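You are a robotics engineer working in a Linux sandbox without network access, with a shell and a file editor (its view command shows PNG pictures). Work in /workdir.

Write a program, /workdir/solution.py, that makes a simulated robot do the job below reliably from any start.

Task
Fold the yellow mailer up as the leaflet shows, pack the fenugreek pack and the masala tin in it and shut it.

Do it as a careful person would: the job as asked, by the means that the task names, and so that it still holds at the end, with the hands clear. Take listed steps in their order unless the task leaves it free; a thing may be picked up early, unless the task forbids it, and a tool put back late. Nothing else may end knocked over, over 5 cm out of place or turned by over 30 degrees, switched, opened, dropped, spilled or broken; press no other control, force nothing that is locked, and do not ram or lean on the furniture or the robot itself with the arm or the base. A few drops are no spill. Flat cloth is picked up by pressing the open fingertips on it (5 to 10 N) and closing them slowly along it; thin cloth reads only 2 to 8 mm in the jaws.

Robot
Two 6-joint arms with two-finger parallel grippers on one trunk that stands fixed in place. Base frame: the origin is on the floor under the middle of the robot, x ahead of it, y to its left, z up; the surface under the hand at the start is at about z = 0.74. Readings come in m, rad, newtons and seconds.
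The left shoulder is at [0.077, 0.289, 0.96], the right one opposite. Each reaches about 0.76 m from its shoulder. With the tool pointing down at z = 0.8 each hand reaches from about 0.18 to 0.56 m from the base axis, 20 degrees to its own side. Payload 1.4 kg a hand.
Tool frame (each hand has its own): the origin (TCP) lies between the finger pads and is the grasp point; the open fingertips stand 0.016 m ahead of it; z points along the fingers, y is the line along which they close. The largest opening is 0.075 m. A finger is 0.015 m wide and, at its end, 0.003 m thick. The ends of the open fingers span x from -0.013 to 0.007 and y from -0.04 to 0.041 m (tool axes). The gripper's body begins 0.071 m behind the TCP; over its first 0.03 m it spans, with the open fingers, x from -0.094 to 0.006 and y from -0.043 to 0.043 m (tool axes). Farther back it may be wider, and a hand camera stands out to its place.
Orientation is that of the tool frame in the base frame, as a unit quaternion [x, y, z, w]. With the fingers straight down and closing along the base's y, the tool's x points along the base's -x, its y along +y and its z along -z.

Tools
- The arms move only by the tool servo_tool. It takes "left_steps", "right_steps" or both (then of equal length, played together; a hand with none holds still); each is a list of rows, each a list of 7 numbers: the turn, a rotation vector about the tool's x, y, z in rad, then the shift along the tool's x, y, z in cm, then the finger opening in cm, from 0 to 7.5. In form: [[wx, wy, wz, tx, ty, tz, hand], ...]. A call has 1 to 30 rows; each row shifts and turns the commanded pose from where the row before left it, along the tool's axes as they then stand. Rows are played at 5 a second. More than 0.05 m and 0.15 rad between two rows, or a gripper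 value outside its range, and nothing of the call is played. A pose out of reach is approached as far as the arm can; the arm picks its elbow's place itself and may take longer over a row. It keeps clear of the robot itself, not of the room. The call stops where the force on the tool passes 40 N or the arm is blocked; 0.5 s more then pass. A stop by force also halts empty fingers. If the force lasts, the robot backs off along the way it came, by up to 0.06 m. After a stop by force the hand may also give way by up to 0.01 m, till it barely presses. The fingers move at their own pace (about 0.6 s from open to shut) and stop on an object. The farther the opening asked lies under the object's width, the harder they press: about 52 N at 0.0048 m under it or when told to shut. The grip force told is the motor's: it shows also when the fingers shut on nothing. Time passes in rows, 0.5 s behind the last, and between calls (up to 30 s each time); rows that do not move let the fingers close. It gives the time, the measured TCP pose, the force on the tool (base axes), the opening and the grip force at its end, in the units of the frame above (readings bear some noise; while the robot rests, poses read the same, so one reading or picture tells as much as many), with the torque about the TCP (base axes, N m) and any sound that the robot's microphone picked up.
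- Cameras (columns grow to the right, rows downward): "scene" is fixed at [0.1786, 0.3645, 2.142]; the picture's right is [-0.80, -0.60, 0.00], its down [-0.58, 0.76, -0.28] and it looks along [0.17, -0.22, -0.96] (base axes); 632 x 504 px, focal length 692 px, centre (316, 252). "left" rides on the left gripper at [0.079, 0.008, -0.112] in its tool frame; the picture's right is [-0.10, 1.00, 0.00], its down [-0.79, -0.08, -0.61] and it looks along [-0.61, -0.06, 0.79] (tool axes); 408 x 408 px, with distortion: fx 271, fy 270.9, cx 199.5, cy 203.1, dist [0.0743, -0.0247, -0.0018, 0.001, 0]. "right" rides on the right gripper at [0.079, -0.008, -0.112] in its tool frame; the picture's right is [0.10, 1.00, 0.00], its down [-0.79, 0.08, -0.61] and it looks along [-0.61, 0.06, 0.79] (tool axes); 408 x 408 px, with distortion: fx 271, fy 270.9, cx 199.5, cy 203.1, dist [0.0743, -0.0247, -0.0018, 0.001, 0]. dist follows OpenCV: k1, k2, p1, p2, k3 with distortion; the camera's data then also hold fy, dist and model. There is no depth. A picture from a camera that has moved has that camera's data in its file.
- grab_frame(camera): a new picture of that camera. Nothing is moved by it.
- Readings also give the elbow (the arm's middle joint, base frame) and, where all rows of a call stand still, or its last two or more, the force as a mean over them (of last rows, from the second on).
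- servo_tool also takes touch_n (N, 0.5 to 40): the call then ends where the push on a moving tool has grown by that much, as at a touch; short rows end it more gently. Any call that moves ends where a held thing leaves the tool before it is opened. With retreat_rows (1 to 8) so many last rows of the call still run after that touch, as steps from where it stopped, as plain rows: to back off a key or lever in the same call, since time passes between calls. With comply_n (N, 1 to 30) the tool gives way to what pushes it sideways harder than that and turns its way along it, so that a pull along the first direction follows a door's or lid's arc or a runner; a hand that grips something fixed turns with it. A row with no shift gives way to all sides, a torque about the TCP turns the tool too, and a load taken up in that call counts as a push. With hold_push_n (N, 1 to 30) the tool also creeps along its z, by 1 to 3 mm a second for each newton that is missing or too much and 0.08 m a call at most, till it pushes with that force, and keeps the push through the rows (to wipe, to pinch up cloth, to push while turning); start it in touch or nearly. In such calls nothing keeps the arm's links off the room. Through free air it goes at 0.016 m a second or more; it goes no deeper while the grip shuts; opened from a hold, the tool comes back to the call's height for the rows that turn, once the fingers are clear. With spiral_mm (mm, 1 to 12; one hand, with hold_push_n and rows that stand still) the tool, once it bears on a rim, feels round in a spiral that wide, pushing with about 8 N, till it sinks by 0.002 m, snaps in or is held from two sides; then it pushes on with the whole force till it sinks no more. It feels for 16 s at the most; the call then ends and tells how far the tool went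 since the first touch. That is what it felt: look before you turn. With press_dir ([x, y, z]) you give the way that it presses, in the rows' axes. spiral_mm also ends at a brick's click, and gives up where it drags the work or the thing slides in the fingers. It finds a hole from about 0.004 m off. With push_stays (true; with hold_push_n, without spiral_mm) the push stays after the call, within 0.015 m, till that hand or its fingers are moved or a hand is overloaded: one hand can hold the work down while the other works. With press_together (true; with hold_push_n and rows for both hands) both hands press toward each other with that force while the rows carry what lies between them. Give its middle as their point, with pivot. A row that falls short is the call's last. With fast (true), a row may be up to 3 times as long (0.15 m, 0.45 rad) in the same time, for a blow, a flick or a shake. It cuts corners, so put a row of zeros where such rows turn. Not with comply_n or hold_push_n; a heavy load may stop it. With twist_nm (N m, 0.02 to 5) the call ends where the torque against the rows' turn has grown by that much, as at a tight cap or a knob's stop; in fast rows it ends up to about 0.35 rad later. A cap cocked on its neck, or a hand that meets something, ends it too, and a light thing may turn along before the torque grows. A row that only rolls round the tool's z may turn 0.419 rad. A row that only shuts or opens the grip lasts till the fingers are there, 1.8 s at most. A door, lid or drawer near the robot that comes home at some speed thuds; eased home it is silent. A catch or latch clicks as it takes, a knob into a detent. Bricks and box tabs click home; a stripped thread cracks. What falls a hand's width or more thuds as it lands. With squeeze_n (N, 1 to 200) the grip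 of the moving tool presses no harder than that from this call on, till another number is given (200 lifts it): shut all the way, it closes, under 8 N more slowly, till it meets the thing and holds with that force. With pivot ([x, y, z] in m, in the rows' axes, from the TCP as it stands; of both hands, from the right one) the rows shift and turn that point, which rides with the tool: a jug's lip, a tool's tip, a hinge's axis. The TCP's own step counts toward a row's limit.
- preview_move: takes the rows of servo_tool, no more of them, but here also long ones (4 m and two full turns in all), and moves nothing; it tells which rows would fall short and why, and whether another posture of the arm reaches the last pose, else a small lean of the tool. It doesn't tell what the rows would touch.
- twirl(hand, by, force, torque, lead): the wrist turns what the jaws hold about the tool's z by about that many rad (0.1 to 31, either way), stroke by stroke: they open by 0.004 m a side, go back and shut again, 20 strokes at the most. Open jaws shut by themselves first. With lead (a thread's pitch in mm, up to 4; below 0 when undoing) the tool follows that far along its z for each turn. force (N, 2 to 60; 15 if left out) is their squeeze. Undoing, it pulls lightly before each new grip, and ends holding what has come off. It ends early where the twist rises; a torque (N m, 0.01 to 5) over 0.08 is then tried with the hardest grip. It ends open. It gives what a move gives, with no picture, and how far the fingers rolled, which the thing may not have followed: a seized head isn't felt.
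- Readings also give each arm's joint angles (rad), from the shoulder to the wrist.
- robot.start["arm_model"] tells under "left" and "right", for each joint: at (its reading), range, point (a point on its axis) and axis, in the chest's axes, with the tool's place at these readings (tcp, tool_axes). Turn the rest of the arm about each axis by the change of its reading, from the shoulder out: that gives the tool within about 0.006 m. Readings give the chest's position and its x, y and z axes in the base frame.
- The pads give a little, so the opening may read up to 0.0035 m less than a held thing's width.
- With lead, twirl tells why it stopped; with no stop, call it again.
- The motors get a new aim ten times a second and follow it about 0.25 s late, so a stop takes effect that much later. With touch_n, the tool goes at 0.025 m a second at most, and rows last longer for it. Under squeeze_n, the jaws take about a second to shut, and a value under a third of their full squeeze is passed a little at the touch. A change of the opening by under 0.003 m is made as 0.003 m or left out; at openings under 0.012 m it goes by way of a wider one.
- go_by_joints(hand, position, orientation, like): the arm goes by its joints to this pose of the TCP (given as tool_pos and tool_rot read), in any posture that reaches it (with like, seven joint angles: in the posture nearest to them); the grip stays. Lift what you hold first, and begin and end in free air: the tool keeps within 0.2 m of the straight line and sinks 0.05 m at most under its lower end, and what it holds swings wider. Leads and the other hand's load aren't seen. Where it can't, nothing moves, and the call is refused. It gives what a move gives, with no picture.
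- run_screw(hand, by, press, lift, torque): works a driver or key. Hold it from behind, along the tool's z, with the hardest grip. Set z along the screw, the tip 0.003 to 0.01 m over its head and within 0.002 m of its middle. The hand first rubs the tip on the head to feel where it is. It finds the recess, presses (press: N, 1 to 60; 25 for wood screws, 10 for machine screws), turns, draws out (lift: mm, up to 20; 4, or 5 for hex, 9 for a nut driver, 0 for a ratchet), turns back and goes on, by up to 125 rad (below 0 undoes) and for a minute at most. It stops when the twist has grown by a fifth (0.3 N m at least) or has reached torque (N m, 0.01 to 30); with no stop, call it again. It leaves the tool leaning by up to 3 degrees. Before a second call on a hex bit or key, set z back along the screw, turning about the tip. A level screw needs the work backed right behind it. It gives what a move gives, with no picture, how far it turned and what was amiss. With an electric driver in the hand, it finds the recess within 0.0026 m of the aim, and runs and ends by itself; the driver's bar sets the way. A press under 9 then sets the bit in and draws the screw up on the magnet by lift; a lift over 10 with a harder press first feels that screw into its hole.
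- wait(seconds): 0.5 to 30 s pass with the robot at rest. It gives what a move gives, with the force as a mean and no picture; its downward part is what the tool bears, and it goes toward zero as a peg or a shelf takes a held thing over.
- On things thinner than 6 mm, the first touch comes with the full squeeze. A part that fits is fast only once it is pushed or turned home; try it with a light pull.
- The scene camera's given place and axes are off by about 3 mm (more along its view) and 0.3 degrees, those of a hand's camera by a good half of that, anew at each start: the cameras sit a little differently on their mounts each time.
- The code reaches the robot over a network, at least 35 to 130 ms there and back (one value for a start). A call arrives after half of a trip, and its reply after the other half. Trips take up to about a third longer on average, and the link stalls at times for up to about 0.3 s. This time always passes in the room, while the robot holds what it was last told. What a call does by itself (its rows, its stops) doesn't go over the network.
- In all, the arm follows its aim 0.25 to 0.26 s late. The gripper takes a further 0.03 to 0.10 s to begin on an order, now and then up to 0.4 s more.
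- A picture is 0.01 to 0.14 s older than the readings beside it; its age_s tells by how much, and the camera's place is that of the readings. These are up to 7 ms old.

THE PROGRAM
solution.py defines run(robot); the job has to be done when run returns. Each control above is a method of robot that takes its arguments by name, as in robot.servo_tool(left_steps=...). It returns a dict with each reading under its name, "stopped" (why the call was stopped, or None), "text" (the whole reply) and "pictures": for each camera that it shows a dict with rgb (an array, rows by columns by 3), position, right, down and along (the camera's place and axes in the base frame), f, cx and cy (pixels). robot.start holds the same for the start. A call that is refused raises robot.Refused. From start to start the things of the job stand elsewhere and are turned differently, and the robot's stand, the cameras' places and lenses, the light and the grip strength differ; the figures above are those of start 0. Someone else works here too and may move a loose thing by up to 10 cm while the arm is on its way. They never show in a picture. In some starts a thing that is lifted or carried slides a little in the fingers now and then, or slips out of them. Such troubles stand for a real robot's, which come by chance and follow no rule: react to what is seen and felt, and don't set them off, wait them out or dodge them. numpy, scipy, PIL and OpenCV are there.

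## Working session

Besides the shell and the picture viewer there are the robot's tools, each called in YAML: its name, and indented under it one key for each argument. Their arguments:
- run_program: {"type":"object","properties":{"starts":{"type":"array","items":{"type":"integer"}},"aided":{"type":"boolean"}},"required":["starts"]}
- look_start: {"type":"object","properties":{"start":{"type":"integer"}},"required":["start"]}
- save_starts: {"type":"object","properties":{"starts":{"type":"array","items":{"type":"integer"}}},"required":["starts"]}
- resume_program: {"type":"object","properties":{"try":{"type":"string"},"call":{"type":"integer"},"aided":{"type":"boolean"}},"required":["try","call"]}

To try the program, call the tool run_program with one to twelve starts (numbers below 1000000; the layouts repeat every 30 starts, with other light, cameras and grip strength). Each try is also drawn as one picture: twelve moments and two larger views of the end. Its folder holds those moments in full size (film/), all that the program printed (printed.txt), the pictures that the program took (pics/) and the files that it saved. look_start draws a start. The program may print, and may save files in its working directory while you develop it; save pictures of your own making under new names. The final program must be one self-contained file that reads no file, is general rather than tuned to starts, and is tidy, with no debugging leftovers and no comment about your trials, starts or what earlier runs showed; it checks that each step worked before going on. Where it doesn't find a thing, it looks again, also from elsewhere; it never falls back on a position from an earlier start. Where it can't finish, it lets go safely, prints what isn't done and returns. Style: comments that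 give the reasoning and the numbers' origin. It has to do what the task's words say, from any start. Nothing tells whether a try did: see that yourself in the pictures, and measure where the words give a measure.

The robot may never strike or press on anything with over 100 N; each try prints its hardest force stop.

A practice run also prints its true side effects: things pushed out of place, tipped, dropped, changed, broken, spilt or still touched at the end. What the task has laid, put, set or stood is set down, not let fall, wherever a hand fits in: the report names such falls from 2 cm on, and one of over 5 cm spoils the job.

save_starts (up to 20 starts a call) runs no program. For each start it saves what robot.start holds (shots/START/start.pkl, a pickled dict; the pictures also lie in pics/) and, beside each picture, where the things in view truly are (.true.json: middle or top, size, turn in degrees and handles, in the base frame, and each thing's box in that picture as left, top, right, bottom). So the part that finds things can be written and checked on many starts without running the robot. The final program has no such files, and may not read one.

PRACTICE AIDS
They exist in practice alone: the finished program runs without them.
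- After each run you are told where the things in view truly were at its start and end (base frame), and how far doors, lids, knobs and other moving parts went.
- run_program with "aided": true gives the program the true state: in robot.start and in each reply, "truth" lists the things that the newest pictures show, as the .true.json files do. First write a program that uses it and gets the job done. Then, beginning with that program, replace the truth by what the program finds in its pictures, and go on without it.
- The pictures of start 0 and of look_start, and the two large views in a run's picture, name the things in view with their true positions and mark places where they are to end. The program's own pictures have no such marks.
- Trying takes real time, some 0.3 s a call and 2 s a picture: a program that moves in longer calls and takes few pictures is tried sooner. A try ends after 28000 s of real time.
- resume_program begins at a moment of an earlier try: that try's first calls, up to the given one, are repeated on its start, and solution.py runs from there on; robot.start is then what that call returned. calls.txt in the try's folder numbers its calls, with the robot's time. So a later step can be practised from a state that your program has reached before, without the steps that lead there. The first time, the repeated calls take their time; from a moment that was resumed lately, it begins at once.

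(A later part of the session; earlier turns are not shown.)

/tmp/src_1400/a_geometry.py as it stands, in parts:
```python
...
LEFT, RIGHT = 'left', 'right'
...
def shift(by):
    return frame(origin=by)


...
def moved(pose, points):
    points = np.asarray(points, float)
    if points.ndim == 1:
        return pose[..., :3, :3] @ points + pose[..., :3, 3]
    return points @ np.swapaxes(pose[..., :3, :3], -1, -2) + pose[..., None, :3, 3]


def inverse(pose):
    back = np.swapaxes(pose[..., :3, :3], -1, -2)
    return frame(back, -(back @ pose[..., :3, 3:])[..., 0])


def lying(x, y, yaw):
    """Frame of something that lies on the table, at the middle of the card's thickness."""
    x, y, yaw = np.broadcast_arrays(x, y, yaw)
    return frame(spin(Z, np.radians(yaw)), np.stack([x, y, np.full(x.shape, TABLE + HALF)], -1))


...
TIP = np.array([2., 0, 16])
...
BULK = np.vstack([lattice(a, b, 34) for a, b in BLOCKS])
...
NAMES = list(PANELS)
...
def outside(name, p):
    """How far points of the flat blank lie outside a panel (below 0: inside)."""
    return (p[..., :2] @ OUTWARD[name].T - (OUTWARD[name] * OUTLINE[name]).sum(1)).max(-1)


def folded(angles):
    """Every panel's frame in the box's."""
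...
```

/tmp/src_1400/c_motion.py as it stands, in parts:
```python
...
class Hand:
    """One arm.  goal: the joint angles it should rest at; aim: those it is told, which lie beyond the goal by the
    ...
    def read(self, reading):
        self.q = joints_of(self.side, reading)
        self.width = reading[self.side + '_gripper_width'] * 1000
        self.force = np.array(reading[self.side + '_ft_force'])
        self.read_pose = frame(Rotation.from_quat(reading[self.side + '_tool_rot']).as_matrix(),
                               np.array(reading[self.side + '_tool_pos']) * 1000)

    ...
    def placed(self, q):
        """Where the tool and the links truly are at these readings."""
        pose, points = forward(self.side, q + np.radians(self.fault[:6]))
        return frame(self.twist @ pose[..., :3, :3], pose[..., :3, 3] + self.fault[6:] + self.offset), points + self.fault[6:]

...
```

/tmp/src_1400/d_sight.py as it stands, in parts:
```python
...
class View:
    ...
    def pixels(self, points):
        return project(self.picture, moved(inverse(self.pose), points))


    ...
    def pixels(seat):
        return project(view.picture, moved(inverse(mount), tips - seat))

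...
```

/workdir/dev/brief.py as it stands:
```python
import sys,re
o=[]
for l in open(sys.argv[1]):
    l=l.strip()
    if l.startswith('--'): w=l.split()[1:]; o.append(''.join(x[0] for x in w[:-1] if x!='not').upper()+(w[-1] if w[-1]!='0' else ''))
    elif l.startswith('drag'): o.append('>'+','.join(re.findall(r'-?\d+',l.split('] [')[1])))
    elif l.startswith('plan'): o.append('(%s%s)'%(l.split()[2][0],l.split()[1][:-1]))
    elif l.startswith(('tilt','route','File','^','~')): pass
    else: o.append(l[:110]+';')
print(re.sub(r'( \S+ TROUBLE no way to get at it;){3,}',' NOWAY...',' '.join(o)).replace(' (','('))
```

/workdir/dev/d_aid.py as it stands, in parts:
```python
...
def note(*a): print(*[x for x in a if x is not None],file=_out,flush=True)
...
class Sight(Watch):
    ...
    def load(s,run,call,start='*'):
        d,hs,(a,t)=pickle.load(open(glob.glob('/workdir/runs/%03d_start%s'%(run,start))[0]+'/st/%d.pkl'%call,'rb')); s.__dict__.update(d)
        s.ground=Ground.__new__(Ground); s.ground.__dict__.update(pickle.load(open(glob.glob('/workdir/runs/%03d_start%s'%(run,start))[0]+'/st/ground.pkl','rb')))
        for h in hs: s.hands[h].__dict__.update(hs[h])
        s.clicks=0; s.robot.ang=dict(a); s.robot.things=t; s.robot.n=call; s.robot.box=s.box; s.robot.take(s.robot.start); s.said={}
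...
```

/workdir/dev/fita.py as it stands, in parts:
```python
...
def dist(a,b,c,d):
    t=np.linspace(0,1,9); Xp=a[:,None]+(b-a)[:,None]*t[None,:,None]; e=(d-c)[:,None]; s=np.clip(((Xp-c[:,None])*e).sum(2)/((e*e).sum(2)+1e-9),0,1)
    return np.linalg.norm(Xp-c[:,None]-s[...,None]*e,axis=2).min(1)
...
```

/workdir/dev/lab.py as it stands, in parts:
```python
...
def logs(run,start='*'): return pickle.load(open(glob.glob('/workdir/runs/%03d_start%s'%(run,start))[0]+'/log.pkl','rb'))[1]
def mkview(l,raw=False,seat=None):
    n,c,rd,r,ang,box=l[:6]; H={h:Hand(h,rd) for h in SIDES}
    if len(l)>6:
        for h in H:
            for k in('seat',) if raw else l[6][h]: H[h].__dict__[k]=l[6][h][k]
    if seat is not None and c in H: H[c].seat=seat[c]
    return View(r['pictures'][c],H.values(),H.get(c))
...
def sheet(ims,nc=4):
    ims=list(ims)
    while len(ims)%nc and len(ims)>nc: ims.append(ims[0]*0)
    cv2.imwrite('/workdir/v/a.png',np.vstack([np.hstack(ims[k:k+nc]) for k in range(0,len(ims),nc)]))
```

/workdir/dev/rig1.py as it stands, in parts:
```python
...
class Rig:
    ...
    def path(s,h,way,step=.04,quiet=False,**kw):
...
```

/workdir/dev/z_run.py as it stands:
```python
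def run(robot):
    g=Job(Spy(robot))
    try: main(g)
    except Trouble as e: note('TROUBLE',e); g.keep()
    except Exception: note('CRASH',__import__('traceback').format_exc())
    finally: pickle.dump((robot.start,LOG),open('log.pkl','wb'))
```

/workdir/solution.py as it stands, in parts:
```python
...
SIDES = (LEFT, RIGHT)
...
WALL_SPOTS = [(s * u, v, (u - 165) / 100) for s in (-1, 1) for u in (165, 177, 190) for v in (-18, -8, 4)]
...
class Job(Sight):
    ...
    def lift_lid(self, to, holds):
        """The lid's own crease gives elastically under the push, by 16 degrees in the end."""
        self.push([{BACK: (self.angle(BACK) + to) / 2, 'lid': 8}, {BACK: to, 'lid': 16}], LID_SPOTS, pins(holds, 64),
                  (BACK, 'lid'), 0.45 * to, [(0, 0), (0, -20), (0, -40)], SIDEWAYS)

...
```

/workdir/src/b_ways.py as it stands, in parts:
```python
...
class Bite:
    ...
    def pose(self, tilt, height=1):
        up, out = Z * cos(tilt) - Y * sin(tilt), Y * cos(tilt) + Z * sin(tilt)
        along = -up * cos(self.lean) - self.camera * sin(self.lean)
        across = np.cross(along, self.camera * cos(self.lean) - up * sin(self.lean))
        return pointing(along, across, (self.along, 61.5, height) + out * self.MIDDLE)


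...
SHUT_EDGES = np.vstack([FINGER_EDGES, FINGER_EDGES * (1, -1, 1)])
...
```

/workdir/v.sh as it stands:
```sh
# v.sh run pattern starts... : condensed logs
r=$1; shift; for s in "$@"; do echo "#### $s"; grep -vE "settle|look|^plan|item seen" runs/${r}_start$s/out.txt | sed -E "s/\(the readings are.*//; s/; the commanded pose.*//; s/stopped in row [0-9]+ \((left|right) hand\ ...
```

```bash
cd /workdir; H=40 W=150 sh v.sh 096 43; grep -vE "settle|item seen" runs/096_start44/out.txt | cut -c1-150 | head -90; tail -32 runs/096_start48/out.txt | cut -c1-150
```

```text
#### 43
8 == t=13 [284.7 258.7 -91. ] q86  
-- back wall not lifted 0
 engaged -0.5 55.5
18 l 118 77 20 F 0 -5 24 w55 BW=42 RBE=-4
 levered 42 55.2
20 l 116 88 11 F -0 -4 11 w56 BW=18 RBE=-0
21 l 117 100 19 F 0 -0 -1 w59 B(1 4 1) tilt2 BW=16 ROW=-3
22 l 122 102 54 F 0 -0 -1 w74 B(8 -0 1) tilt9 B=9 BW=13 ROW=0
27 == t=45 [284.3 248.5 -90.1] q95 tilt12 B=12 
-- back wall not lifted 1
TROUBLE the card leaves no room for the hand
33 == t=51 [284.1 248.2 -90.1] q89 tilt12 
-- back wall not lifted 2
TROUBLE the card leaves no room for the hand
38 == t=55 [284.1 248.2 -90.1] q89 tilt12 
-- back wall not lifted 3
TROUBLE the card leaves no room for the hand
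43 == t=59 [284.  248.2 -90.1] q90 tilt12 
-- back wall not lifted 4
TROUBLE the card leaves no room for the hand
48 == t=63 [284.  248.1 -90.1] q90 tilt12 
-- back wall not lifted 5
TROUBLE the card leaves no room for the hand
53 == t=67 [283.9 248.1 -90.1] q89 tilt12 
-- back wall not lifted 6
TROUBLE the card leaves no room for the hand
58 == t=71 [284.  248.1 -90.1] q90 tilt12 
-- back wall not lifted 7
TROUBLE the card leaves no room for the hand
63 == t=75 [283.9 248.  -90.1] q89 tilt12 
TROUBLE back wall not lifted
9 == t=14 [415.5 350.2 -95.5] q94  
-- back wall not lifted 0
plan 1.98 left room 38 [118 91 12 h7 l18,-20]
plan 1.89 left room 17 [-118 88 17 h6 l12,-30]
 engaged -0.5 50.5
 engaged 1.5 49.0
 engaged -2 50.3
 engaged 0.5 55.0
51 l -116 71 28 F 0 -3 14 w55 B(9 -3 -0) BW=62 LBE=-5
 levered 62 54.8
53 l -117 86 22 F -0 -2 6 w55 B(9 2 1) LOW=-2 BW=39 LBE=-3
54 l -117 92 29 F 0 -1 -1 w59 B(8 4 -0) tilt2 LOW=-5 BW=28
55 l -120 92 62 F -0 -2 -3 w75 B(5 -5 1) tilt7 B=7
60 == t=92 [393.3 355.  -89.4] q79 B=0 LOW=0 
-- front wall not lifted 0
-- tip 24
plan 1.99 left room 12 [-70 99 30 h0 l-0,-10]
62 look l [ 1.3 -0.6 -1.5] q56 of 123
63 l -68 96 30 F -0 -1 1 w0 BW=23 LBE=-1
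64 l -71 106 2 F 2 -5 0 w0 tilt23 B=23
71 == t=112 [394.  355.2 -89.5] q80 tilt23 
-- front wall not lifted 1
-- raise_front 100 24
drag [394.  355.2 -89.5] [440.  360.  -89.5]
82 == t=131 [ 484.8  389.4 -106.6] q82 tilt24 
plan 2.00 left room 12 [0 -91 62 h-0 l-0,-42]
86 l 3 -97 44 F 0 1 4 w3 B(4 -8 0) tilt7 B=7 FW=42 BW=20
87 l 0 -61 35 F 2 -5 7 w3 B(5 -7 -1) B=0 FW=101
89 l 1 -69 38 F -3 2 3 w3 B(7 -5 -1) FW=90
90 l -2 -73 86 F 1 -1 -0 w44 B(8 0 -1) tilt19 B=19 FW=57
96 == t=157 [ 482.3  382.7 -107.7] q94 tilt19 
-- front wall not up 0
-- raise_front 140
drag [ 482.3  382.7 -107.7] [ 440.  280. -125.]
101 l 55 -48 85 F 1 -4 1 w2 tilt19 FW=82 BW=22
103 l 67 -43 127 F -1 -1 -1 w44 B(-1 4 1) tilt21 B=21 FW=58
108 == t=179 [ 443.8  278.1 -124.2] q93 tilt21 
plan 1.85 right room 16 [31 -63 91 h10 l45,-7]
114 r 57 -61 48 F 2 0 4 w3 B(26 12 2) tilt1 B=0 FW=79 ROW=2 BW=24 LBE=1
115 r 36 -21 26 F 8 1 10 w3 B(8 13 -1) FW=139 RFE=-5 LFE=-4 ROW=0
116 wait B(8 13 -1) RFE=-8 LFE=-8
117 r 34 -64 46 F 7 2 6 w2 B(5 5 -0) FW=88 RFE=-1 LFE=-1
118 r 66 -74 69 F -6 -1 -0 w44 B(5 5 -0) FW=81
124 == t=219 [ 447.1  272.3 -124.8] q79  
-- lid not lifted 0
-- lift_lid 136
drag [ 447.1  272.3 -124.8] [ 380.  280. -115.]
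127 look l [0.4 4.8 1.1] q53 of 128
136 == t=250 [ 379.   280.5 -115.1] q80  
plan 0.64 right room 13 [-190 -18 1 h-45 l-6,6] [121 197 35 h-51 l52,30]
144 r 107 -50 83 F 0 0 1 w0 BW=22
146 r 141 147 127 F -4 3 -2 w0 RLW=37
152 == t=284 [ 380.3  279.9 -115.1] q89 tilt22 B=22 
-- lid not lifted 1
-- lift_lid 136
plan 0.92 right room 13 [-190 -18 1 h-60 l-4,7] [126 188 56 h-51 l52,30]
154 l -189 -19 3 F -0 0 2 w65 tilt1 B=0
160 r 108 -54 74 F -0 1 2 w0 BW=26
168 == t=322 [ 379.1  280.7 -115.2] q80  
-- lid not lifted 2
-- lift_lid 136
plan 1.01 right room 13 [-190 -18 1 h-45 l-6,6] [128 186 61 h-76 l42,20]
184 == t=357 [ 378.9  280.7 -115.2] q80  
-- lid not lifted 3
-- lift_lid 136
plan 0.99 right room 13 [-190 -18 1 h-45 l-6,6] [128 185 63 h-76 l42,20]
200 == t=392 [ 379.   280.5 -115.2] q80  
-- lid not lifted 4
-- lift_lid 136
plan 0.59 right room 13 [-190 -18 1 h-45 l-6,6] [128 185 63 h-76 l42,20]
216 == t=439 [ 378.9  280.5 -115.2] q81  
-- lid not lifted 5
-- lift_lid 136
drag [ 378.9  280.5 -115.2] [ 400.  320. -105.]
220 look l [0. 0. 0.] NOFIT
230 == t=475 [ 397.1  317.4 -105.5] q78  
plan 0.84 right room 13 [-190 -18 1 h-45 l-6,6] [127 185 63 h101 l65,20]
247 == t=517 [ 397.   317.2 -105.4] q79  
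-- lid not lifted 6
-- lift_lid 136
plan 0.93 right room 13 [-190 -18 1 h-45 l-6,6] [127 185 63 h101 l65,20]
265 == t=563 [ 397.   317.1 -105.4] q79  
TROUBLE lid not lifted
412 == t=835 [416.  166.1 -91.4] q93  
-- fenugreek pack not packed 0
 item seen scene
 item seen left [ 13.4   2.1 177. ]
TROUBLE no way to get at it
421 == t=847 [415.9 166.1 -91.4] q93  
-- fenugreek pack not packed 1
 item seen scene
 item seen left [  9.9   4.  177. ]
TROUBLE no way to get at it
430 == t=855 [415.8 166.1 -91.4] q93  
-- fenugreek pack not packed 2
 item seen scene
 item seen left [ -11.6    5.9 -177. ]
TROUBLE no way to get at it
439 == t=864 [415.8 166.1 -91.4] q92  
-- fenugreek pack not packed 3
 item seen scene
 item seen left [   9.9    4.  -177. ]
TROUBLE no way to get at it
448 == t=873 [415.9 166.  -91.4] q93  
-- fenugreek pack not packed 4
 item seen scene
 item seen left [   9.9    4.  -177. ]
TROUBLE no way to get at it
457 == t=882 [415.9 166.1 -91.4] q92  
-- fenugreek pack not packed 5
 item seen scene
 item seen left [ -11.6    5.9 -177. ]
TROUBLE no way to get at it
466 == t=890 [415.8 166.  -91.3] q92  
TROUBLE fenugreek pack not packed
```

```bash
cd /workdir; cat dev/lab.py; ls runs/096_start48/st | sort -n | tail -12 | tr '\n' ' '; grep plan runs/096_start43/out.txt; for s in 42 45 46 47 48 49 50 51 52 53; do echo "#$s $(python3 dev/brief.py runs/096_start$s/out.txt | tr ';' '\n' | grep -oE '(^| )[A-Z]{2,}[0-9]*\b|TROUBLE.*' | tr -d '\n' | cut -c1-300)"; done
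```

```text
import sys,time,pickle,glob,os; sys.path[:0]=['/workdir/dev','/workdir']
exec(''.join(open('/workdir/src/'+f).read() for f in('a_geometry.py','b_ways.py','c_motion.py','d_sight.py','d_watch.py')))
np.set_printoptions(precision=1,suppress=True,linewidth=170)
def logs(run,start='*'): return pickle.load(open(glob.glob('/workdir/runs/%03d_start%s'%(run,start))[0]+'/log.pkl','rb'))[1]
def mkview(l,raw=False,seat=None):
    n,c,rd,r,ang,box=l[:6]; H={h:Hand(h,rd) for h in SIDES}
    if len(l)>6:
        for h in H:
            for k in('seat',) if raw else l[6][h]: H[h].__dict__[k]=l[6][h][k]
    if seat is not None and c in H: H[c].seat=seat[c]
    return View(r['pictures'][c],H.values(),H.get(c))
def draw(f,k,zoom=1,crop=None):
    v=f.views[k]; P=f.panels(); own,spots,across,inside=f.edges(k,P); im=v.picture['rgb'][...,::-1].copy(); im=(255*(im/255.)**.8).astype(np.uint8); im[v.seen<.5]//=2
    q=project(v.picture,moved(inverse(f.camera(k)),carried(P,own,spots))); o=np.zeros(2)
    if not v.rider:
        c=project(v.picture,moved(inverse(f.camera(k)),P[0,:3,3]+(30,0,30))); zoom=408/(v.picture['f']/np.linalg.norm(P[0,:3,3]-v.pose[:3,3])*560); o=204-c*zoom
    elif zoom!=1: o=204-q.mean(0)*zoom
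    im=cv2.warpAffine(im,np.array([[zoom,0,o[0]],[0,zoom,o[1]]],float),(408,408),flags=cv2.INTER_CUBIC)
    if len(own):
        found,clear,_,_=f.measure(k,P,(own,spots,across,inside),2)
        for p,a,b,i in zip(q*zoom+o,found,clear,inside): cv2.circle(im,tuple(p.round().astype(int).tolist()),1,((255,0,0) if i else (0,160,0)) if b>.5 and abs(a)<1.5 else (0,0,255),-1)
    return im
def sheet(ims,nc=4):
    ims=list(ims)
    while len(ims)%nc and len(ims)>nc: ims.append(ims[0]*0)
    cv2.imwrite('/workdir/v/a.png',np.vstack([np.hstack(ims[k:k+nc]) for k in range(0,len(ims),nc)]))
445.pkl 448.pkl 451.pkl 452.pkl 453.pkl 454.pkl 457.pkl 460.pkl 461.pkl 462.pkl 463.pkl 466.pkl plan 1.95 left room 40 [118 91 12 h176 l-12,-21]
plan 1.95 left room 40 [118 91 12 h176 l-12,-21]
#42  BWL BW BW BW BW BW FWL FWL1 FW ROW BW FW ROW FW FW FWU FW FW FW FW LFE RFE FW LFE RFE LFE RFE FW FW LL LBE RBE RLW RLW BW BWU LBE BW RBE LBE BW RBE LBE BW RBE LFEI LFE FW LFE LBEI FW BW LBE BW LBE BW LBEI1 LBE BW LBE RFEI RFE FW RFE FW RFE RBEI FW FW BW RBE BW RBE RBE RWL FW FW ROW RWT RIW RFE ROW 
#45  BWL BW RBE BW RBE ROW BW RBE BW FWL ROW FWL1 FW FW FW FW FWU FW FW FW FW RFE LFE RFE LFE FW RFE LFE FW LL LL1 LL2 LL3 LBE RLW RBE RBE RLW BW BWU BW RBE LBE BW RBE LBE BW RBE LBE LFEI FW LFE LFE LBEI FW BW BW BW LBE BW LBE LBE RFEI FW RFE FW RFE RFE RFE RBEI BW RBE RBE RBE RBE RWL FW BW FW FW ROW RW
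#46  BWL BW BW BW FWL FWL1 FW FW FW FW FWU FW FW FW FW RFE LFE RFE LFE FW RFE LFE FW LL NOFIT FW FW RLW BW RLW BWU BW RBE LBE BW RBE LBE BW RBE LBE BWU1 BW RBE LBE BW RBE LBE BW RBE LBE LFEI FW BW FW LFE FW LFE FW LFE FW LFE LBEI FW BW BW LBE LBE LBE RFEI FW RFE FW RFE RFE FW RFE RFE RBEI BW RBE RBE RBE
#47  BWL BW BW BW FWL FWL1 FW BW LFE FW RFE LFE RFE LFE FW RFE FW LL NOFIT LBE BW BW BWU LBE BW RBE LBE BW RBE LBE BW RBE LFEI BW LFE FW LFE LFE LBEI FW LBE BW LBE LBE BW LBE RFEI FW RFE RFE FW RFE RFE RBEI BW RBE RBE RBE BW RBE RBE RWL FW BW FW BW FW FW ROW RWT RIW RFE ROW RBE RWT RIW RFE ROW RBE RWT R
#48  BWL BW LFE LOW BW LBE LOW BW LFE FWL FWL1 FW BW FW FW FW FWU FW FW FW BW FW LOW FW LFE LOW RFE LFE RFE FW LFE RFE FW LL LBE RLW RBE RLW BW BWU BW LBE RBE BW LBE RBE BWU1 BW BW LBE RBE BW LBE RBE BW LBE RBE LFEI FW LFE LFE LFE LFE LBEI FW BW BW LBE BW LBE LBEI1 BW LBE LBE RFEI FW RFE FW RFE RFE RFE 
#49  BWL BW RBE BW BW RBE FWL BW LOW ROW FW TROUBLE FW BW FWL1 FW FW LFE RFE LOW ROW LFE RFE FW LFE RFE FW LL FW FW LBE RLW RBE RLW BW BWU BW LBE RBE BW LBE RBE BW LBE RBE LFEI FW LFE LFE LFE LBEI FW BW BW LBE LBE RFEI FW RFE RFE FW RFE RBEI FW FW RBE BW BW RBE RBE RWL FW FW FW ROW RWT RIW RFE ROW RWT R
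#50  BWL LWT LOW LBE BW TROUBLE LOW LBE BW FWL FWL1 FW FW FW FW FWU FW LFE FW RFE LFE RFE LFE FW RFE FW LL LBE RBE RLW LBE RLW BW BWU LWT LBE RBE BW LBE RBE BW LBE RBE BW LFEI LFE FW LFE LBEI FW BW BW LBE BW LBE BW LBEI1 FW LBE BW LBE BW LBE LBEI2 LBE BW LBE RFEI FW RFE FW RFE RFE RBEI FW BW RBE BW RBE 
#51  BWL BW BW BW RBE BW RBE ROW BW RBE ROW BW ROW FWL FW BW FW FW FW FWU FW FW FW FW RFE LFE RFE LFE FW RFE LFE FW LL NOFIT RLW LBE RLW BW BWU BW RBE LBE BW RBE LBE BW RBE LBE LFEI NOFIT FW FW BW FW LFE LFE LFE LBEI FW BW FW BW LBE BW BW LBE RFEI FW FW RFE FW RFE FW RFE RFE RBEI FW BW RBE RBE RBE BW RB
#52  BWL BW RBE ROW BW ROW BW RBE ROW BW FWL FW FW FW FW BW FWU FW LOW LWT FW RFE LFE LOW RFE LFE FW RFE LFE FW LL LWT RLW LBE BW RLW BWU BW RBE LBE BW BW RBE LBE BWU1 BW RBE LBE BW RBE LBE BW RBE LBE LFEI FW LFE LFE LFE LBEI FW BW BW LBE LBE RFEI FW RFE FW RFE RFE RFE RBEI BW RBE RBE RBE RWL FW BW FW B
#53  BWL RWT ROW BW RBE ROW BW RBE ROW BW RBE RWT ROW BW FWL FW LOW FW RFE LFE LOW RFE LFE FW RFE LFE FW LL RLW RLW BW BWU BW RBE LBE BW RBE LBE BW BWU1 BW RBE LBE BW RBE LBE BW RBE LBE LFEI FW LFE LFE FW LFE LFE LFE LBEI FW FW BW LBE LBE RFEI FW FW RFE FW RFE RFE RFE RBEI BW RBE RBE RBE BW RBE BW RWL F
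```

```bash
cd /workdir; for s in 42 45 46 47 48 49 50 51 52 53; do echo "#$s $(grep -E '^-- .* [1-9]$|TROUBLE|LIMIT|passed its|NOFIT|desync' runs/096_start$s/out.txt | sed -E 's/^-- //; s/\(the readings.*//' | cut -c1-70 | grep -v 'front wall not lifted 1' | tr '\n' ';' | cut -c1-500)"; done
```

```text
#42 29 !! ['stopped in row 4 (left hand): the force on the tool passed its;the left arm was stopped: stopped in row 4 (left hand): the force on t;left back ear not in 1;TROUBLE the right arm was stopped: stopped in row 9 (right hand): the ;masala tin not packed 1;464 look r [0. 0. 0.] NOFIT;right wing not folded 1;580 look l [0. 0. 0.] NOFIT;
#45 lid not lifted 1;lid not lifted 2;lid not lifted 3;right wing not folded 1;
#46 81 look l [0. 0. 0.] NOFIT;back wall not up 1;left wall not lifted 1;right wing not folded 1;
#47 76 look r [0. 0. 0.] NOFIT;274 look r [0. 0. 0.] NOFIT;417 look r [0. 0. 0.] NOFIT;right wing not folded 1;
#48 back wall not up 1;left back ear not in 1;TROUBLE no way to get at it;fenugreek pack not packed 1;TROUBLE no way to get at it;fenugreek pack not packed 2;TROUBLE no way to get at it;fenugreek pack not packed 3;TROUBLE no way to get at it;fenugreek pack not packed 4;TROUBLE no way to get at it;fenugreek pack not packed 5;TROUBLE no way to get at it;TROUBLE fenugreek pack not packed;
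#49 TROUBLE the left arm was stopped: stopped in row 1 (left hand): the he;387 look r [0. 0. 0.] NOFIT;423 look r [0. 0. 0.] NOFIT;right wing not folded 1;right wing not folded 2;right wing not folded 3;
#50 TROUBLE the left arm was stopped: stopped in row 30 (left hand): the a;left back ear not in 1;left back ear not in 2;467 look r [0. 0. 0.] NOFIT;right wing not folded 1;
#51 110 look l [0. 0. 0.] NOFIT;155 look l [0. 0. 0.] NOFIT;525 look r [0. 0. 0.] NOFIT;right wing not folded 1;right wing not folded 2;right wing not folded 3;642 look l [0. 0. 0.] NOFIT;
#52 back wall not up 1;412 look r [0. 0. 0.] NOFIT;left wing not folded 1;left wing not folded 2;left wing not folded 3;left wing not folded 4;597 !! ['stopped in row 2 (right hand): the force on the tool passed i;TROUBLE the right arm was stopped: stopped in row 2 (right hand): the ;
#53 back wall not up 1;397 look r [0. 0. 0.] NOFIT;right wing not folded 1;right wing not folded 2;
```

```bash
cd /workdir; for s in 49 51 52 53; do echo "#$s"; sed -n '/right wing not folded 0/,/flap not bent 0/p' runs/096_start$s/out.txt | grep -vE "settle|more|^drag" | sed -E 's/ F [-0-9 ]+ w[0-9]+//; s/ room [0-9]+//; s/== t=[0-9]+ \[[^]]*\]/==/; s/not folded//' | cut -c1-110 | tr '\n' ';' | sed 's/;--/\n--/g' | cut -c1-420; done
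```

```text
#49
-- right wing  0;450 == q88   f m;plan 1.00 right [-57 -64 80 h1 l15,-3] [139 81 122 h104 l42,20];459 r 59 48 127 L=0;470 == q87 RLW=-1 L=-1  f m
-- right wing  1;plan 0.70 right [-57 -65 80 h1 l15,-3] [139 83 122 h104 l42,20];477 look r [-2.2  9.4  0.6] q72 of 116;479 r 56 51 127 B(1 -4 -0) RLW=1;490 == q87 RLW=-1  f m
-- right wing  2;plan 0.12 right [-57 -65 80 h1 l15,-3] [139 83 122 h104 l42,20];497 look r [ 0.8  6.3 -0.1] q71 of 108;499 r 66 48 120 B(-6 -2 3) RLW=138;500 r 63 51 120 B(-6 -2 3) RLW=145;501 r 62 52 121 B(-6 -2 3) L=-3;502 r 62 54 121 B(-6 -2 3) RLW=147;503 r 111 24 163 B(-5 -3 2) RLW=84 L=-1;510 == q84  !RLW~50/84 f m
-- right wing  3;plan 0.81 right [-51 -65 80 h-1 l-15,-3] [135 41 124 h83 l44,-10];519 r 55 49 121 tilt1 RLW=159 L=-3;520 r 55 55 122 tilt1 RLW=165;523 r 113 2 157 RLW=97 L=-1;530 == q86   f m
-- left wing  0;541 == q85   f m;plan 1.27 left [74 -64 76 h3 l45,-2] [-139 83 122 h42 l-44,-10];549 l -57 46 117 L=-4 LLW=154;553 l -130 11 156 LLW=90;554 r 73 -75 82 B(26 -4 0) RWT=95 L=-1;559 == q81   f m
-- flap not bent 0;
#51
-- right wing  0;544 look l [-0.9 -0.   0.6] q52 of 55;554 == q78   f m;plan 0.93 right [-74 -63 76 h177 l-45,-2] [140 81 122 h-144 l44,-10];566 r 56 61 134 L=-3;567 r 115 2 167 L=-1;573 == q80   f m
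-- right wing  1;plan 0.90 right [-74 -63 76 h177 l-45,-2] [140 82 121 h-97 l44,-10];577 l -54 -74 38 B(-3 -7 1) LIW=97;579 look r [0.4 4.3 0.7] q46 of 135;581 r 55 54 129 B(-3 -5 0) L=-5;585 r 111 2 165 B(-3 -5 0) L=-2;591 == q80   f m
-- right wing  2;plan 0.70 right [-86 -64 79 h178 l-30,-3] [140 83 121 h-97 l44,-10];593 look l [-1.9  1.8  1.6] q49 of 164;597 look r [2.6 2.8 1.2] q59 of 136;599 r 53 57 128 B(-3 -4 1) L=-6;603 r 106 2 166 B(-3 -4 1) L=-2;609 == q81   f m
-- right wing  3;620 == q73   f m;plan 1.04 right [-74 -63 76 h177 l-45,-2] [140 82 121 h180 l44,-10];622 look l [ 0.8  2.2 -1.7] q50 of 156;628 r 57 51 122 L=-3 RLW=155;629 r 59 57 122 L=-5 RLW=157;630 r 59 64 126 RLW=162;632 r 117 9 165 L=-2 RLW=93;633 l -80 -76 82 B(-4 -1 1) LWT=84 LIW=95;638 == q77   f m
-- left wing  0;642 look l [0. 0. 0.] NOFIT;651 == q76   f m;plan 1.37 left [74 -64 76 h3 l45,-2] [-138 85 121 h42 l-44,-10];659 l -61 44 119 B(1 5 -3) FW=87 LLW=138 L=-3;660 l -61 53 124 B(1 5 -3) LLW=145;661 l -62 58 127 B(1 6 -3) LLW=149;662 l -61 60 130 B(1 6 -3) L=-5;663 l -127 8 164 B(1 5 -3) LLW=85;664 r 76 -75 83 B(28 -2 0) RWT=95 L=-1;669 == q77   f m
-- flap not bent 0;
#52
-- right wing  0;482 == q89   f m;plan 1.35 right [-59 -63 76 h177 l-45,-2] [139 80 122 h180 l44,-10];490 r 60 45 118 FW=88 RLW=149;491 r 59 48 118 L=-4;493 r 58 51 120 RLW=153;494 r 125 11 162 RLW=88 L=-2;500 == q88   f m
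-- left wing  0;plan 1.28 left [74 -64 76 h3 l45,-2] [-138 86 121 h-62 l-44,-10];508 l -83 51 116 B(8 3 -6) L=0 LLW=99;511 l -79 57 118 B(9 4 -7) tilt1 LLW=102;512 l -115 5 168 B(7 -0 -4) tilt1 FW=90 LLW=57;513 r 78 -67 79 B(10 -2 -4) RWT=89 RIW=90;518 == q87   f m
-- left wing  1;plan 1.23 left [74 -63 76 h3 l45,-2] [-134 32 123 h144 l-44,-10];531 r 79 -68 80 B(5 -4 0) RWT=91 RIW=88;536 == q89   f m
-- left wing  2;plan 1.14 left [74 -64 76 h3 l45,-2] [-134 33 123 h144 l-44,-10];538 look r [-0.6  2.4 -0.8] q59 of 134;549 r 78 -70 80 RWT=93 RIW=86;554 == q87   f m
-- left wing  3;plan 0.75 left [74 -64 76 h3 l45,-2] [-134 33 124 h144 l-44,-10];572 == q88   f m
-- left wing  4;584 == q92   f m;plan 1.20 left [74 -64 76 h3 l45,-2] [-132 32 124 h35 l-29,-10];592 l -53 44 121 FW=87 L=-3 LLW=155;593 l -50 55 130 LLW=165;594 l -50 59 132 LLW=168;596 l -116 2 162 tilt1 L=-2 LLW=96;597 !! ['stopped in row 2 (right hand): the force on the tool passed its limit at 40 N (the readings are from ;597 r 65 -68 25 B(7 -1 1) FW=89;TROUBLE the right arm was stopped: stopped in row 2 (right 
-- flap not bent 0;
#53
-- right wing  0;plan 1.08 right [-86 -62 79 h178 l-30,-3] [139 81 122 h-118 l44,-10];456 look r [-0.1  4.9  1. ] q49 of 93;458 r 80 53 115 B(-10 2 5) RLW=97 L=1;462 r 112 -1 164 B(-8 -3 2) RLW=55;468 == q79   f m
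-- right wing  1;plan 1.36 right [-86 -63 79 h178 l-30,-3] [132 31 123 h71 l45,5];477 r 54 36 116 BW=87 RLW=132 L=-8;479 r 54 39 118 L=-9;481 r 122 11 160 BW=89 RLW=76;487 == q80 L=-2  f m
-- right wing  2;plan 0.87 right [-86 -64 79 h178 l-30,-3] [119 23 126 h36 l44,-10];493 look r [ 0.3  4.2 -0.6] q56 of 235;495 r 54 48 119 B(-2 -5 0) RLW=151 L=-5;497 r 55 54 121 B(-2 -5 0) RLW=156;499 r 120 6 162 B(-2 -5 0) RLW=90;505 == q81 L=-1  f m
-- left wing  0;508 look l [-1.1  1.9 -0.9] q50 of 54;517 == q80   f m;plan 1.35 left [74 -63 76 h3 l45,-2] [-138 85 121 h42 l-44,-10];526 l -55 46 118 FW=87 L=-4 LLW=151;530 l -121 8 166 LLW=87;531 r 73 -72 83 B(26 -3 1) RWT=95 L=-1;536 == q78   f m
-- flap not bent 0;
```

```bash
cd /workdir; cat >> dev/lab.py <<'EOF'
def state(run,start,call):
    d,hs,(a,t)=pickle.load(open('/workdir/runs/%03d_start%d/st/%d.pkl'%(run,start,call),'rb')); H={}
    for h in hs: H[h]=Hand.__new__(Hand); H[h].__dict__.update(hs[h])
    m=t['yellow mailer']; box=shift(d['off'] if d.get('off') is not None else np.zeros(3))@lying(m['centre'][0]*1000,m['centre'][1]*1000,m['yaw'])
    return d,H,a,box,t
def contacts(run,start,call,side,far=4):
    d,H,a,box,t=state(run,start,call); h=H[side]; P=folded(a); tip=moved(inverse(box)@h.pose(),TIP); goal=moved(inverse(box)@h.placed(h.goal)[0],TIP)
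    print(call,'tip',tip,'goal',goal,'z',-(inverse(box)@h.pose())[:3,2]*90)
    E=np.vstack([SHUT_EDGES,BULK])
    for i,n in enumerate(NAMES):
        l=moved(inverse(box@P[i])@h.pose(),E); dist=np.hypot(np.maximum(outside(n,l),0),np.maximum(abs(l[:,2])-1.5,0))
        k=np.flatnonzero(dist<far)
        if len(k): print('   ',n,a.get(n),'n',len(k),'min %.1f'%dist.min(),'at',l[dist.argmin()],'tool',E[dist.argmin()],'u-range',l[k,0].min().round(),l[k,0].max().round(),'z',l[k,2].min().round(),l[k,2].max().round())
EOF
cat > /tmp/t.py <<'EOF'
exec(open('/workdir/dev/lab.py').read())
for c in (457,458,459,460,461): contacts(96,53,c,RIGHT)
for c in (507,508,511): contacts(96,52,c,LEFT)
for c in (458,459): contacts(96,49,c,RIGHT,15)
EOF
python3 /tmp/t.py; sed -n '/right wing not folded 0/,/not folded 1/p' runs/096_start53/out.txt | cut -c1-120
```

```text
457 tip [143.6  79.3 114.6] goal [138.8  85.7 121.7] z [ 61.4 -13.8  64.3]
458 tip [ 94.2  43.4 114.9] goal [ 69.   44.2 125.4] z [  8.9 -56.5  69.4]
    right wing 97.2 n 66 min 0.0 at [107.  179.3  -1.4] tool [-2.  3. 16.] u-range 106.0 149.0 z -5.0 1.0
459 tip [ 94.6  44.6 114.9] goal [ 69.5  43.3 125.4] z [  8.5 -57.1  69. ]
    right wing 97.6 n 62 min 0.0 at [106.9 228.   -1.3] tool [-32.    8.7 -22. ] u-range 105.0 148.0 z -5.0 0.0
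460 tip [ 93.9  44.8 115.5] goal [ 69.5  43.3 125.4] z [  8.6 -57.2  69. ]
    right wing 97.7 n 70 min 0.0 at [105.8 179.9  -1. ] tool [-2.  3. 16.] u-range 104.0 148.0 z -5.0 1.0
461 tip [ 93.3  45.2 115.2] goal [ 69.5  43.3 125.4] z [  8.5 -57.4  68.8]
    right wing 98.1 n 76 min 0.0 at [105.4 179.6  -0.5] tool [-2.  3. 16.] u-range 104.0 148.0 z -5.0 1.0
507 tip [-139.9   83.4  119.8] goal [-140.6   88.8  121. ] z [-62.4 -15.4  63. ]
508 tip [-95.3  38.9 116.3] goal [-67.5  43.5 125.5] z [ -6.1 -56.   70.2]
    flap 0.1 n 1 min 3.6 at [-65.9 301.4  -4.8] tool [-94. -45. -60.] u-range -66.0 -66.0 z -5.0 -5.0
    left wing 99.4 n 32 min 2.6 at [-147.   209.9   -3.9] tool [  7.  -11.1 -28. ] u-range -150.0 -111.0 z -5.0 -3.0
511 tip [-94.1  41.9 118.2] goal [-69.6  40.5 125.5] z [ -5.4 -57.6  69. ]
    left wing 102.0 n 31 min 2.0 at [-110.1  182.2   -3.5] tool [-2. -3. 16.] u-range -149.0 -109.0 z -5.0 -3.0
458 tip [146.   82.6 114.2] goal [138.5  84.6 122.2] z [57.7 31.5 61.4]
    right wing 1.2 n 19 min 12.7 at [153.  188.3 -12.2] tool [-11.2  -3.4   6. ] u-range 146.0 159.0 z -16.0 -9.0
459 tip [ 58.2  51.  126.7] goal [ 55.2  52.8 125.5] z [18.2  3.2 88.1]
    lid 0.3 n 117 min 0.0 at [ 75.8 229.2   1.4] tool [  7.   11.1 -28. ] u-range 54.0 82.0 z -0.0 16.0
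    flap -0.0 n 34 min 0.3 at [ 85.6 259.7  -1.8] tool [  8.  15. -60.] u-range 34.0 94.0 z -3.0 16.0
    right wing 1.0 n 4 min 10.5 at [ 81.5 238.2   0. ] tool [  7.  15. -38.] u-range 78.0 82.0 z 0.0 1.0
-- right wing not folded 0
plan 1.08 right room 11 [-86 -62 79 h178 l-30,-3] [139 81 122 h-118 l44,-10]
456 look r [-0.1  4.9  1. ] q49 of 93
458 r 80 53 115 F 8 -1 1 w0 B(-10 2 5) RLW=97 L=1
  more 0.6
  more 0.7
  more 0.9
462 r 112 -1 164 F 0 1 -2 w0 B(-8 -3 2) RLW=55
468 == t=945 [ 360.2   18.6 -122. ] q79   f m
-- right wing not folded 1
```

```bash
cd /workdir; cat > /tmp/t.py <<'EOF'
exec(open('/workdir/dev/lab.py').read())
for c in (143,144,145,159,160,175,176): contacts(96,44,c,RIGHT,6)
EOF
python3 /tmp/t.py; sed -n '/lid not lifted 0/,/back wall not up 0/p' runs/096_start45/out.txt | grep -v lift_lid | cut -c1-120; for s in 42 48 50; do sed -n '/left back ear not in 0/,/right front ear not in 0/p' runs/096_start$s/out.txt | grep -vE "^drag|settle" | sed -E 's/ F [-0-9 ]+ w[0-9]+//; s/ room [0-9]+//; s/== t=[0-9]+ \[[^]]*\]/==/; s/not in//' | cut -c1-110 | tr '\n' ';' | sed 's/;--/\n--/g' | cut -c1-420; done
```

```text
-- lid not lifted 0
plan 0.45 right room 11 [-190 -18 1 h-15 l-15,4] [121 199 31 h-59 l58,20]
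82 l -188 -20 5 F -1 0 3 w64 B=0
85 look r [-3.3  1.8  2.9] q60 of 46
96 == t=198 [ 396.1  197.6 -112.9] q88 tilt24 B=24 
-- lid not lifted 1
plan 0.48 right room 11 [-190 -18 1 h-15 l-15,4] [121 198 32 h-59 l58,20]
98 l -189 -20 5 F -1 -0 3 w64 B=0
101 look r [-0.6 -0.3  1.1] q56 of 42
112 == t=238 [ 396.2  197.2 -113. ] q88 tilt24 B=24 
-- lid not lifted 2
plan 0.11 right room 12 [-190 -18 1 h-15 l-15,4] [121 198 33 h-59 l58,20]
114 l -189 -21 5 F -1 -0 3 w65 B=0
117 look r [-1.6  0.1  0.7] q53 of 54
128 == t=285 [ 397.9  196.8 -114.7] q81  
-- lid not lifted 3
plan -0.27 right room 11 [-190 -18 1 h-45 l-6,6] [122 198 32 h-59 l58,20]
133 look r [-1.4  1.5  1.7] q57 of 63
136 r 102 -43 91 F 0 1 3 w0 LBE=-2 RLW=4 L=9
137 r 103 -43 89 F -0 2 3 w0 RBE=-3
138 r 144 149 132 F -3 5 -1 w0 RBE=-1 RLW=2 L=1
144 == t=332 [ 397.6  197.2 -114.7] q93 BW=76 
-- back wall not up 0
-- left back ear  0;145 look l [-1.6  0.2 -2. ] q59 of 157;147 l 51 -71 37 tilt1 FW=81 BW=83;153 == q84  !RBE~-2/-10;plan 0.67 left [80 -30 2 h31 l15,5] [-142 89 35 h-0 l-44,-10];160 l -151 90 38 LBE=-17 BW=69;161 l -67 29 34 LBE=0 BW=86;  more 0.0;  more 0.0;  more 0.0;171 == q84  
-- left back ear  1;plan 0.47 left [80 -30 2 h31 l15,5] [-145 83 35 h-0 l-44,-10];178 l -65 33 34 LBE=140 BW=75;  more 0.0;  more 0.0;  more 0.0;182 l -141 10 72 LBE=81;188 == q87  
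-- right front ear  0;
-- left back ear  0;147 l 48 -73 37 tilt1 FW=80 BW=83;153 == q94  ;plan 0.44 left [80 -30 2 h31 l15,5] [-141 89 35 h-0 l-44,-10];160 l -154 96 38 BW=67 LBE=-17;161 l -69 36 40 BW=85 LBE=-0;  more 0.2;  more 0.4;  more 0.4;171 == q91  
-- left back ear  1;plan 0.23 left [80 -30 2 h31 l15,5] [-145 83 35 h-0 l-44,-10];178 l -66 36 37 BW=74 LBE=146;  more 0.2;  more 0.2;  more 0.2;182 l -142 15 76 LBE=85;188 == q92  
-- right front ear  0;
-- left back ear  0;119 l -29 -71 39 tilt1 FW=81 BW=81;120 l 9 -39 38 B(6 34 26) BW=79;125 == q89  ;plan 0.41 left [80 -30 2 h0 l15,5] [-141 90 34 h-0 l-44,-10];131 l -153 92 43 LBE=-17 BW=70;132 l -70 32 36 LBE=-10 BW=68;  more 0.6;  more 0.9;  more 1.0;143 == q93  
-- left back ear  1;149 r 64 -68 41 tilt1 FW=79;155 == q88  ;plan 0.23 left [80 -30 2 h31 l14,20] [-139 109 19 h-62 l-44,-10];160 look l [-1.6 -6.9  0.2] q86 of 90;162 l -71 50 39 B(8 6 -4) LBE=119 BW=74;  more 1.0;163 l -69 55 41 B(8 6 -5) LBE=122 BW=69;  more 1.1;  more 1.2;166 l -143 28 87 B(8 6 -5) LBE=70;172 == q91  
-- left back ear  2;183 == q91  ;plan 1.23 left [80 -30 2 h-93 l15,-10] [-132 41 47 h-52 l-40,-25];190 l -67 54 39 LBE=152 BW=64;  more 0.5;  more 0.6;  more 0.8;194 l -134 19 90 LBE=88;200 == q92  
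-- right front ear  0;Traceback (most recent call last):
  File "/tmp/t.py", line 2, in <module>
    for c in (143,144,145,159,160,175,176): contacts(96,44,c,RIGHT,6)
                                            ~~~~~~~~^^^^^^^^^^^^^^^^^
  File "<string>", line 33, in contacts
  File "<string>", line 28, in state
FileNotFoundError: [Errno 2] No such file or directory: '/workdir/runs/096_start44/st/143.pkl'
```

```bash
cd /workdir; grep -B3 "lid not lifted 0" runs/096_start45/out.txt | cut -c1-100; cat > dev/x.py <<'EOF'
exec(open('/workdir/dev/x_main.py').read())
def back(g,run):
    for d in glob.glob('/workdir/runs/%03d_start*'%run):
        for c,l in enumerate(open(d+'/calls.txt').read().split('\n'),1):
            if len(l.split())>1 and abs(float(l.split()[1])-g.robot.start['t'])<.12 and os.path.exists(d+'/st/%d.pkl'%c):
                hs=pickle.load(open(d+'/st/%d.pkl'%c,'rb'))[1]
                if all(abs(hs[h]['q']-g.hands[h].q).max()<.01 for h in SIDES): g.load(run,c,d.split('start')[1]); return int(d.split('start')[1]),c
def resumed(g):
    note(back(g,96)); g.loud=True; g.fine=2; g.snap=('scene',)
    g.lift_lid(136,WALL_SPOTS)
EOF
cat src/a_*.py src/b_*.py src/c_*.py src/d_*.py dev/d_aid.py src/e_*.py dev/z_run.py dev/x.py > solution.py; sed -n 76,82p runs/096_start45/calls.txt | cut -c1-80
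```

```text
74 r 70 -66 41 F -3 2 3 w3 B(5 -1 -0) FW=89 RFE=-1 LFE=-1
75 r 86 -75 82 F -5 1 1 w44 B(15 -18 2) tilt23 B=23 FW=78
80 == t=157 [ 396.2  197.8 -112.7] q87 tilt23 
-- lid not lifted 0
76 154.8 s servo_tool
77 157.1 s servo_tool
78 157.3 s grab_frame
79 157.4 s grab_frame
80 157.6 s grab_frame
81 164.2 s servo_tool
82 166.7 s servo_tool
```

resume_program:
  try: "096_start45"
  call: 80
  aided: true

```text
start 45: the program ran to its end; ended at 213 s after 58 calls; force stops 0; side effects: none; picture: runs/097_start45/film.png
truly, at the start (base frame, m): yellow mailer middle [0.386, 0.133, 0.741], turned -69.0 degrees; fenugreek pack middle [0.546, -0.238, 0.758], turned 125.0 degrees; yellow mailer inside top [0.39, 0.134, 0.743], turned -69.0 degrees; masala tin middle [0.623, -0.185, 0.758], turned 125.0 degrees; yellow mailer front wall middle [0.3, 0.099, 0.741], turned to 0.0 degrees (shut 90.0, open 0.0); yellow mailer right front ear middle [0.347, -0.019, 0.741], turned to -0.0 degrees (shut 90.0, open 0.0); yellow mailer left front ear middle [0.255, 0.218, 0.741], turned to -0.0 degrees (shut 90.0, open 0.0); yellow mailer right outer wall middle [0.435, 0.007, 0.741], turned to 0.0 degrees (shut 90.0, open 0.0); yellow mailer left outer wall middle [0.337, 0.259, 0.741], turned to 0.0 degrees (shut 90.0, open 0.0); yellow mailer back wall middle [0.473, 0.167, 0.741], turned to -0.0 degrees (shut 90.0, open 0.0); yellow mailer right wall top middle [0.448, -0.025, 0.741], turned to 0.0 degrees (shut 90.0, open 0.0); yellow mailer left wall top middle [0.325, 0.291, 0.741], turned to 0.0 degrees (shut 90.0, open 0.0); yellow mailer right back ear middle [0.518, 0.047, 0.741], turned to 0.0 degrees (shut 90.0, open 0.0);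 yellow mailer right inner wall middle [0.461, -0.057, 0.741], turned to 0.0 degrees (shut 90.0, open 0.0); yellow mailer left back ear middle [0.426, 0.285, 0.741], turned to 0.0 degrees (shut 90.0, open 0.0); yellow mailer left inner wall middle [0.312, 0.323, 0.741], turned to 0.0 degrees (shut 90.0, open 0.0)
truly, at the end (base frame, m): yellow mailer middle [0.394, 0.196, 0.741], turned -113.0 degrees; fenugreek pack middle [0.546, -0.238, 0.758], turned 125.0 degrees; yellow mailer inside top [0.398, 0.194, 0.743], turned -113.0 degrees; masala tin middle [0.623, -0.185, 0.758], turned 125.0 degrees; yellow mailer right lid wing middle [0.428, 0.056, 0.863], turned to 1.5 degrees (shut 90.0, open 0.0); yellow mailer right back ear middle [0.408, 0.052, 0.771], turned to -1.2 degrees (shut 90.0, open 0.0); yellow mailer left front ear middle [0.381, 0.34, 0.771], turned to -1.1 degrees (shut 90.0, open 0.0); yellow mailer right inner wall middle [0.315, 0.008, 0.742], turned to 0.3 degrees (shut 90.0, open 0.0); yellow mailer right wall top middle [0.328, 0.039, 0.742], turned to 0.0 degrees (shut 90.0, open 0.0); yellow mailer front wall middle [0.332, 0.222, 0.772], turned to 77.8 degrees (shut 90.0, open 0.0); yellow mailer right outer wall middle [0.342, 0.071, 0.742], turned to 0.0 degrees (shut 90.0, open 0.0); yellow mailer left lid wing middle [0.518, 0.269, 0.863], turned to 0.0 degrees (shut 90.0, open 0.0); yellow mailer left outer wall middle [0.447, 0.32, 0.742], turned to 0.0 degrees (shut 90.0, open 0.0); yellow mailer tuck flap middle [0.489, 0.156, 0.948], turned to 0.0 degrees (shut 90.0, open 0.0); yellow mailer right front ear middle [0.282, 0.105, 0.771], turned to -1.1 degrees (shut 90.0, open 0.0); yellow mailer left wall top middle [0.46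, 0.352, 0.742], turned to -0.2 degrees (shut 90.0, open 0.0)
truly, parts that move: yellow mailer front wall turns from 90 (shut) to 0 (open) degrees: 0 at the start, 0 to 140.2 on the way, 77.8 at the end; yellow mailer right front ear turns from 90 (shut) to 0 (open) degrees: -0 at the start, -8.1 to 0.1 on the way, -1.1 at the end; yellow mailer left front ear turns from 90 (shut) to 0 (open) degrees: -0 at the start, -8.1 to 1.1 on the way, -1.1 at the end; yellow mailer right outer wall turns from 90 (shut) to 0 (open) degrees: 0 at the start, -5 to 0.2 on the way, 0 at the end; yellow mailer left outer wall turns from 90 (shut) to 0 (open) degrees: 0 at the start, -0.1 to 2.1 on the way, 0 at the end; yellow mailer back wall turns from 90 (shut) to 0 (open) degrees: -0 at the start, -0 to 83.6 on the way, 77.9 at the end; yellow mailer right wall top turns from 90 (shut) to 0 (open) degrees: 0 at the start, 0 to 1.2 on the way, 0 at the end; yellow mailer left wall top turns from 90 (shut) to 0 (open) degrees: 0 at the start, -0.2 to 2.2 on the way, -0.2 at the end
```

```bash
cd /workdir; cut -c1-110 runs/097_start45/out.txt | head -40; cat > /tmp/t.py <<'EOF'
exec(open('/workdir/dev/lab.py').read())
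L=logs(97); ims=[]
for l in L:
    if l[1]=='scene':
        v=mkview(l); c=v.pixels(np.array([[450,120,800.]]))[0]; z=2.6
        im=cv2.warpAffine(l[3]['pictures']['scene']['rgb'][...,::-1],np.array([[z,0,170-c[0]*z],[0,z,170-c[1]*z]]),(340,340),flags=cv2.INTER_CUBIC); cv2.putText(im,str(l[0]),(5,20),0,.6,(0,0,255),2); ims.append(im)
sheet(ims[:8])
EOF
python3 /tmp/t.py
```

```text
(45, 80)
-- lift_lid 136
plan 0.45 right room 11 [-190 -18 1 h-15 l-15,4] [121 199 31 h-59 l58,20]
82 l -188 -20 6 F -1 0 2 w64 FW=78 BW=24
83 l -190 -20 3 F 0 -2 20 w64 
86 r 124 191 29 F 1 -0 0 w0 
87 r 119 186 51 F -2 5 -1 w0 tilt1 BW=28
89 r 112 165 86 F -3 5 -1 w0 tilt3 LOW=2 BW=37 RLW=4
91 r 109 135 113 F -2 6 -2 w0 tilt5 BW=48 LWT=2 RLW=7 L=3
93 r 109 102 129 F -4 6 -2 w0 tilt6 BW=64 LIW=2 RLW=9
95 r 109 61 130 F -1 4 -2 w0 tilt5 L=4
97 r 107 19 127 F -3 4 -1 w0 LOW=-0 LWT=-0 RLW=6
99 r 106 -17 114 F 1 1 3 w0 
101 r 104 -43 91 F 1 1 3 w0 L=8
103 r 104 -43 91 F -0 2 3 w0 RBE=-2 LBE=-2
105 r 104 -43 91 F -0 3 3 w0 
107 r 104 -45 91 F -0 3 3 w0 
109 r 104 -45 91 F -0 1 2 w0 
111 r 104 -45 90 F 0 2 4 w0 
113 r 104 -45 90 F -0 2 2 w0 
115 r 104 -44 90 F 1 1 2 w0 
117 r 105 -45 89 F 0 1 3 w0 
119 r 105 -45 90 F 0 1 4 w0 
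121 r 106 -30 99 F 0 1 -1 w0 RLW=3 L=5
123 r 104 5 125 F 0 -1 -2 w0 
125 r 107 39 136 F 3 -3 1 w0 L=3
127 r 106 80 139 F 3 -3 1 w0 BW=83 RLW=2
129 r 106 117 130 F 3 -4 1 w0 BW=78
131 r 145 151 131 F -3 4 -1 w0 
133 l -189 -20 15 F -0 0 -1 w64 LIW=0
138 == t=213 [ 394.5  198.5 -113. ] q93  
```

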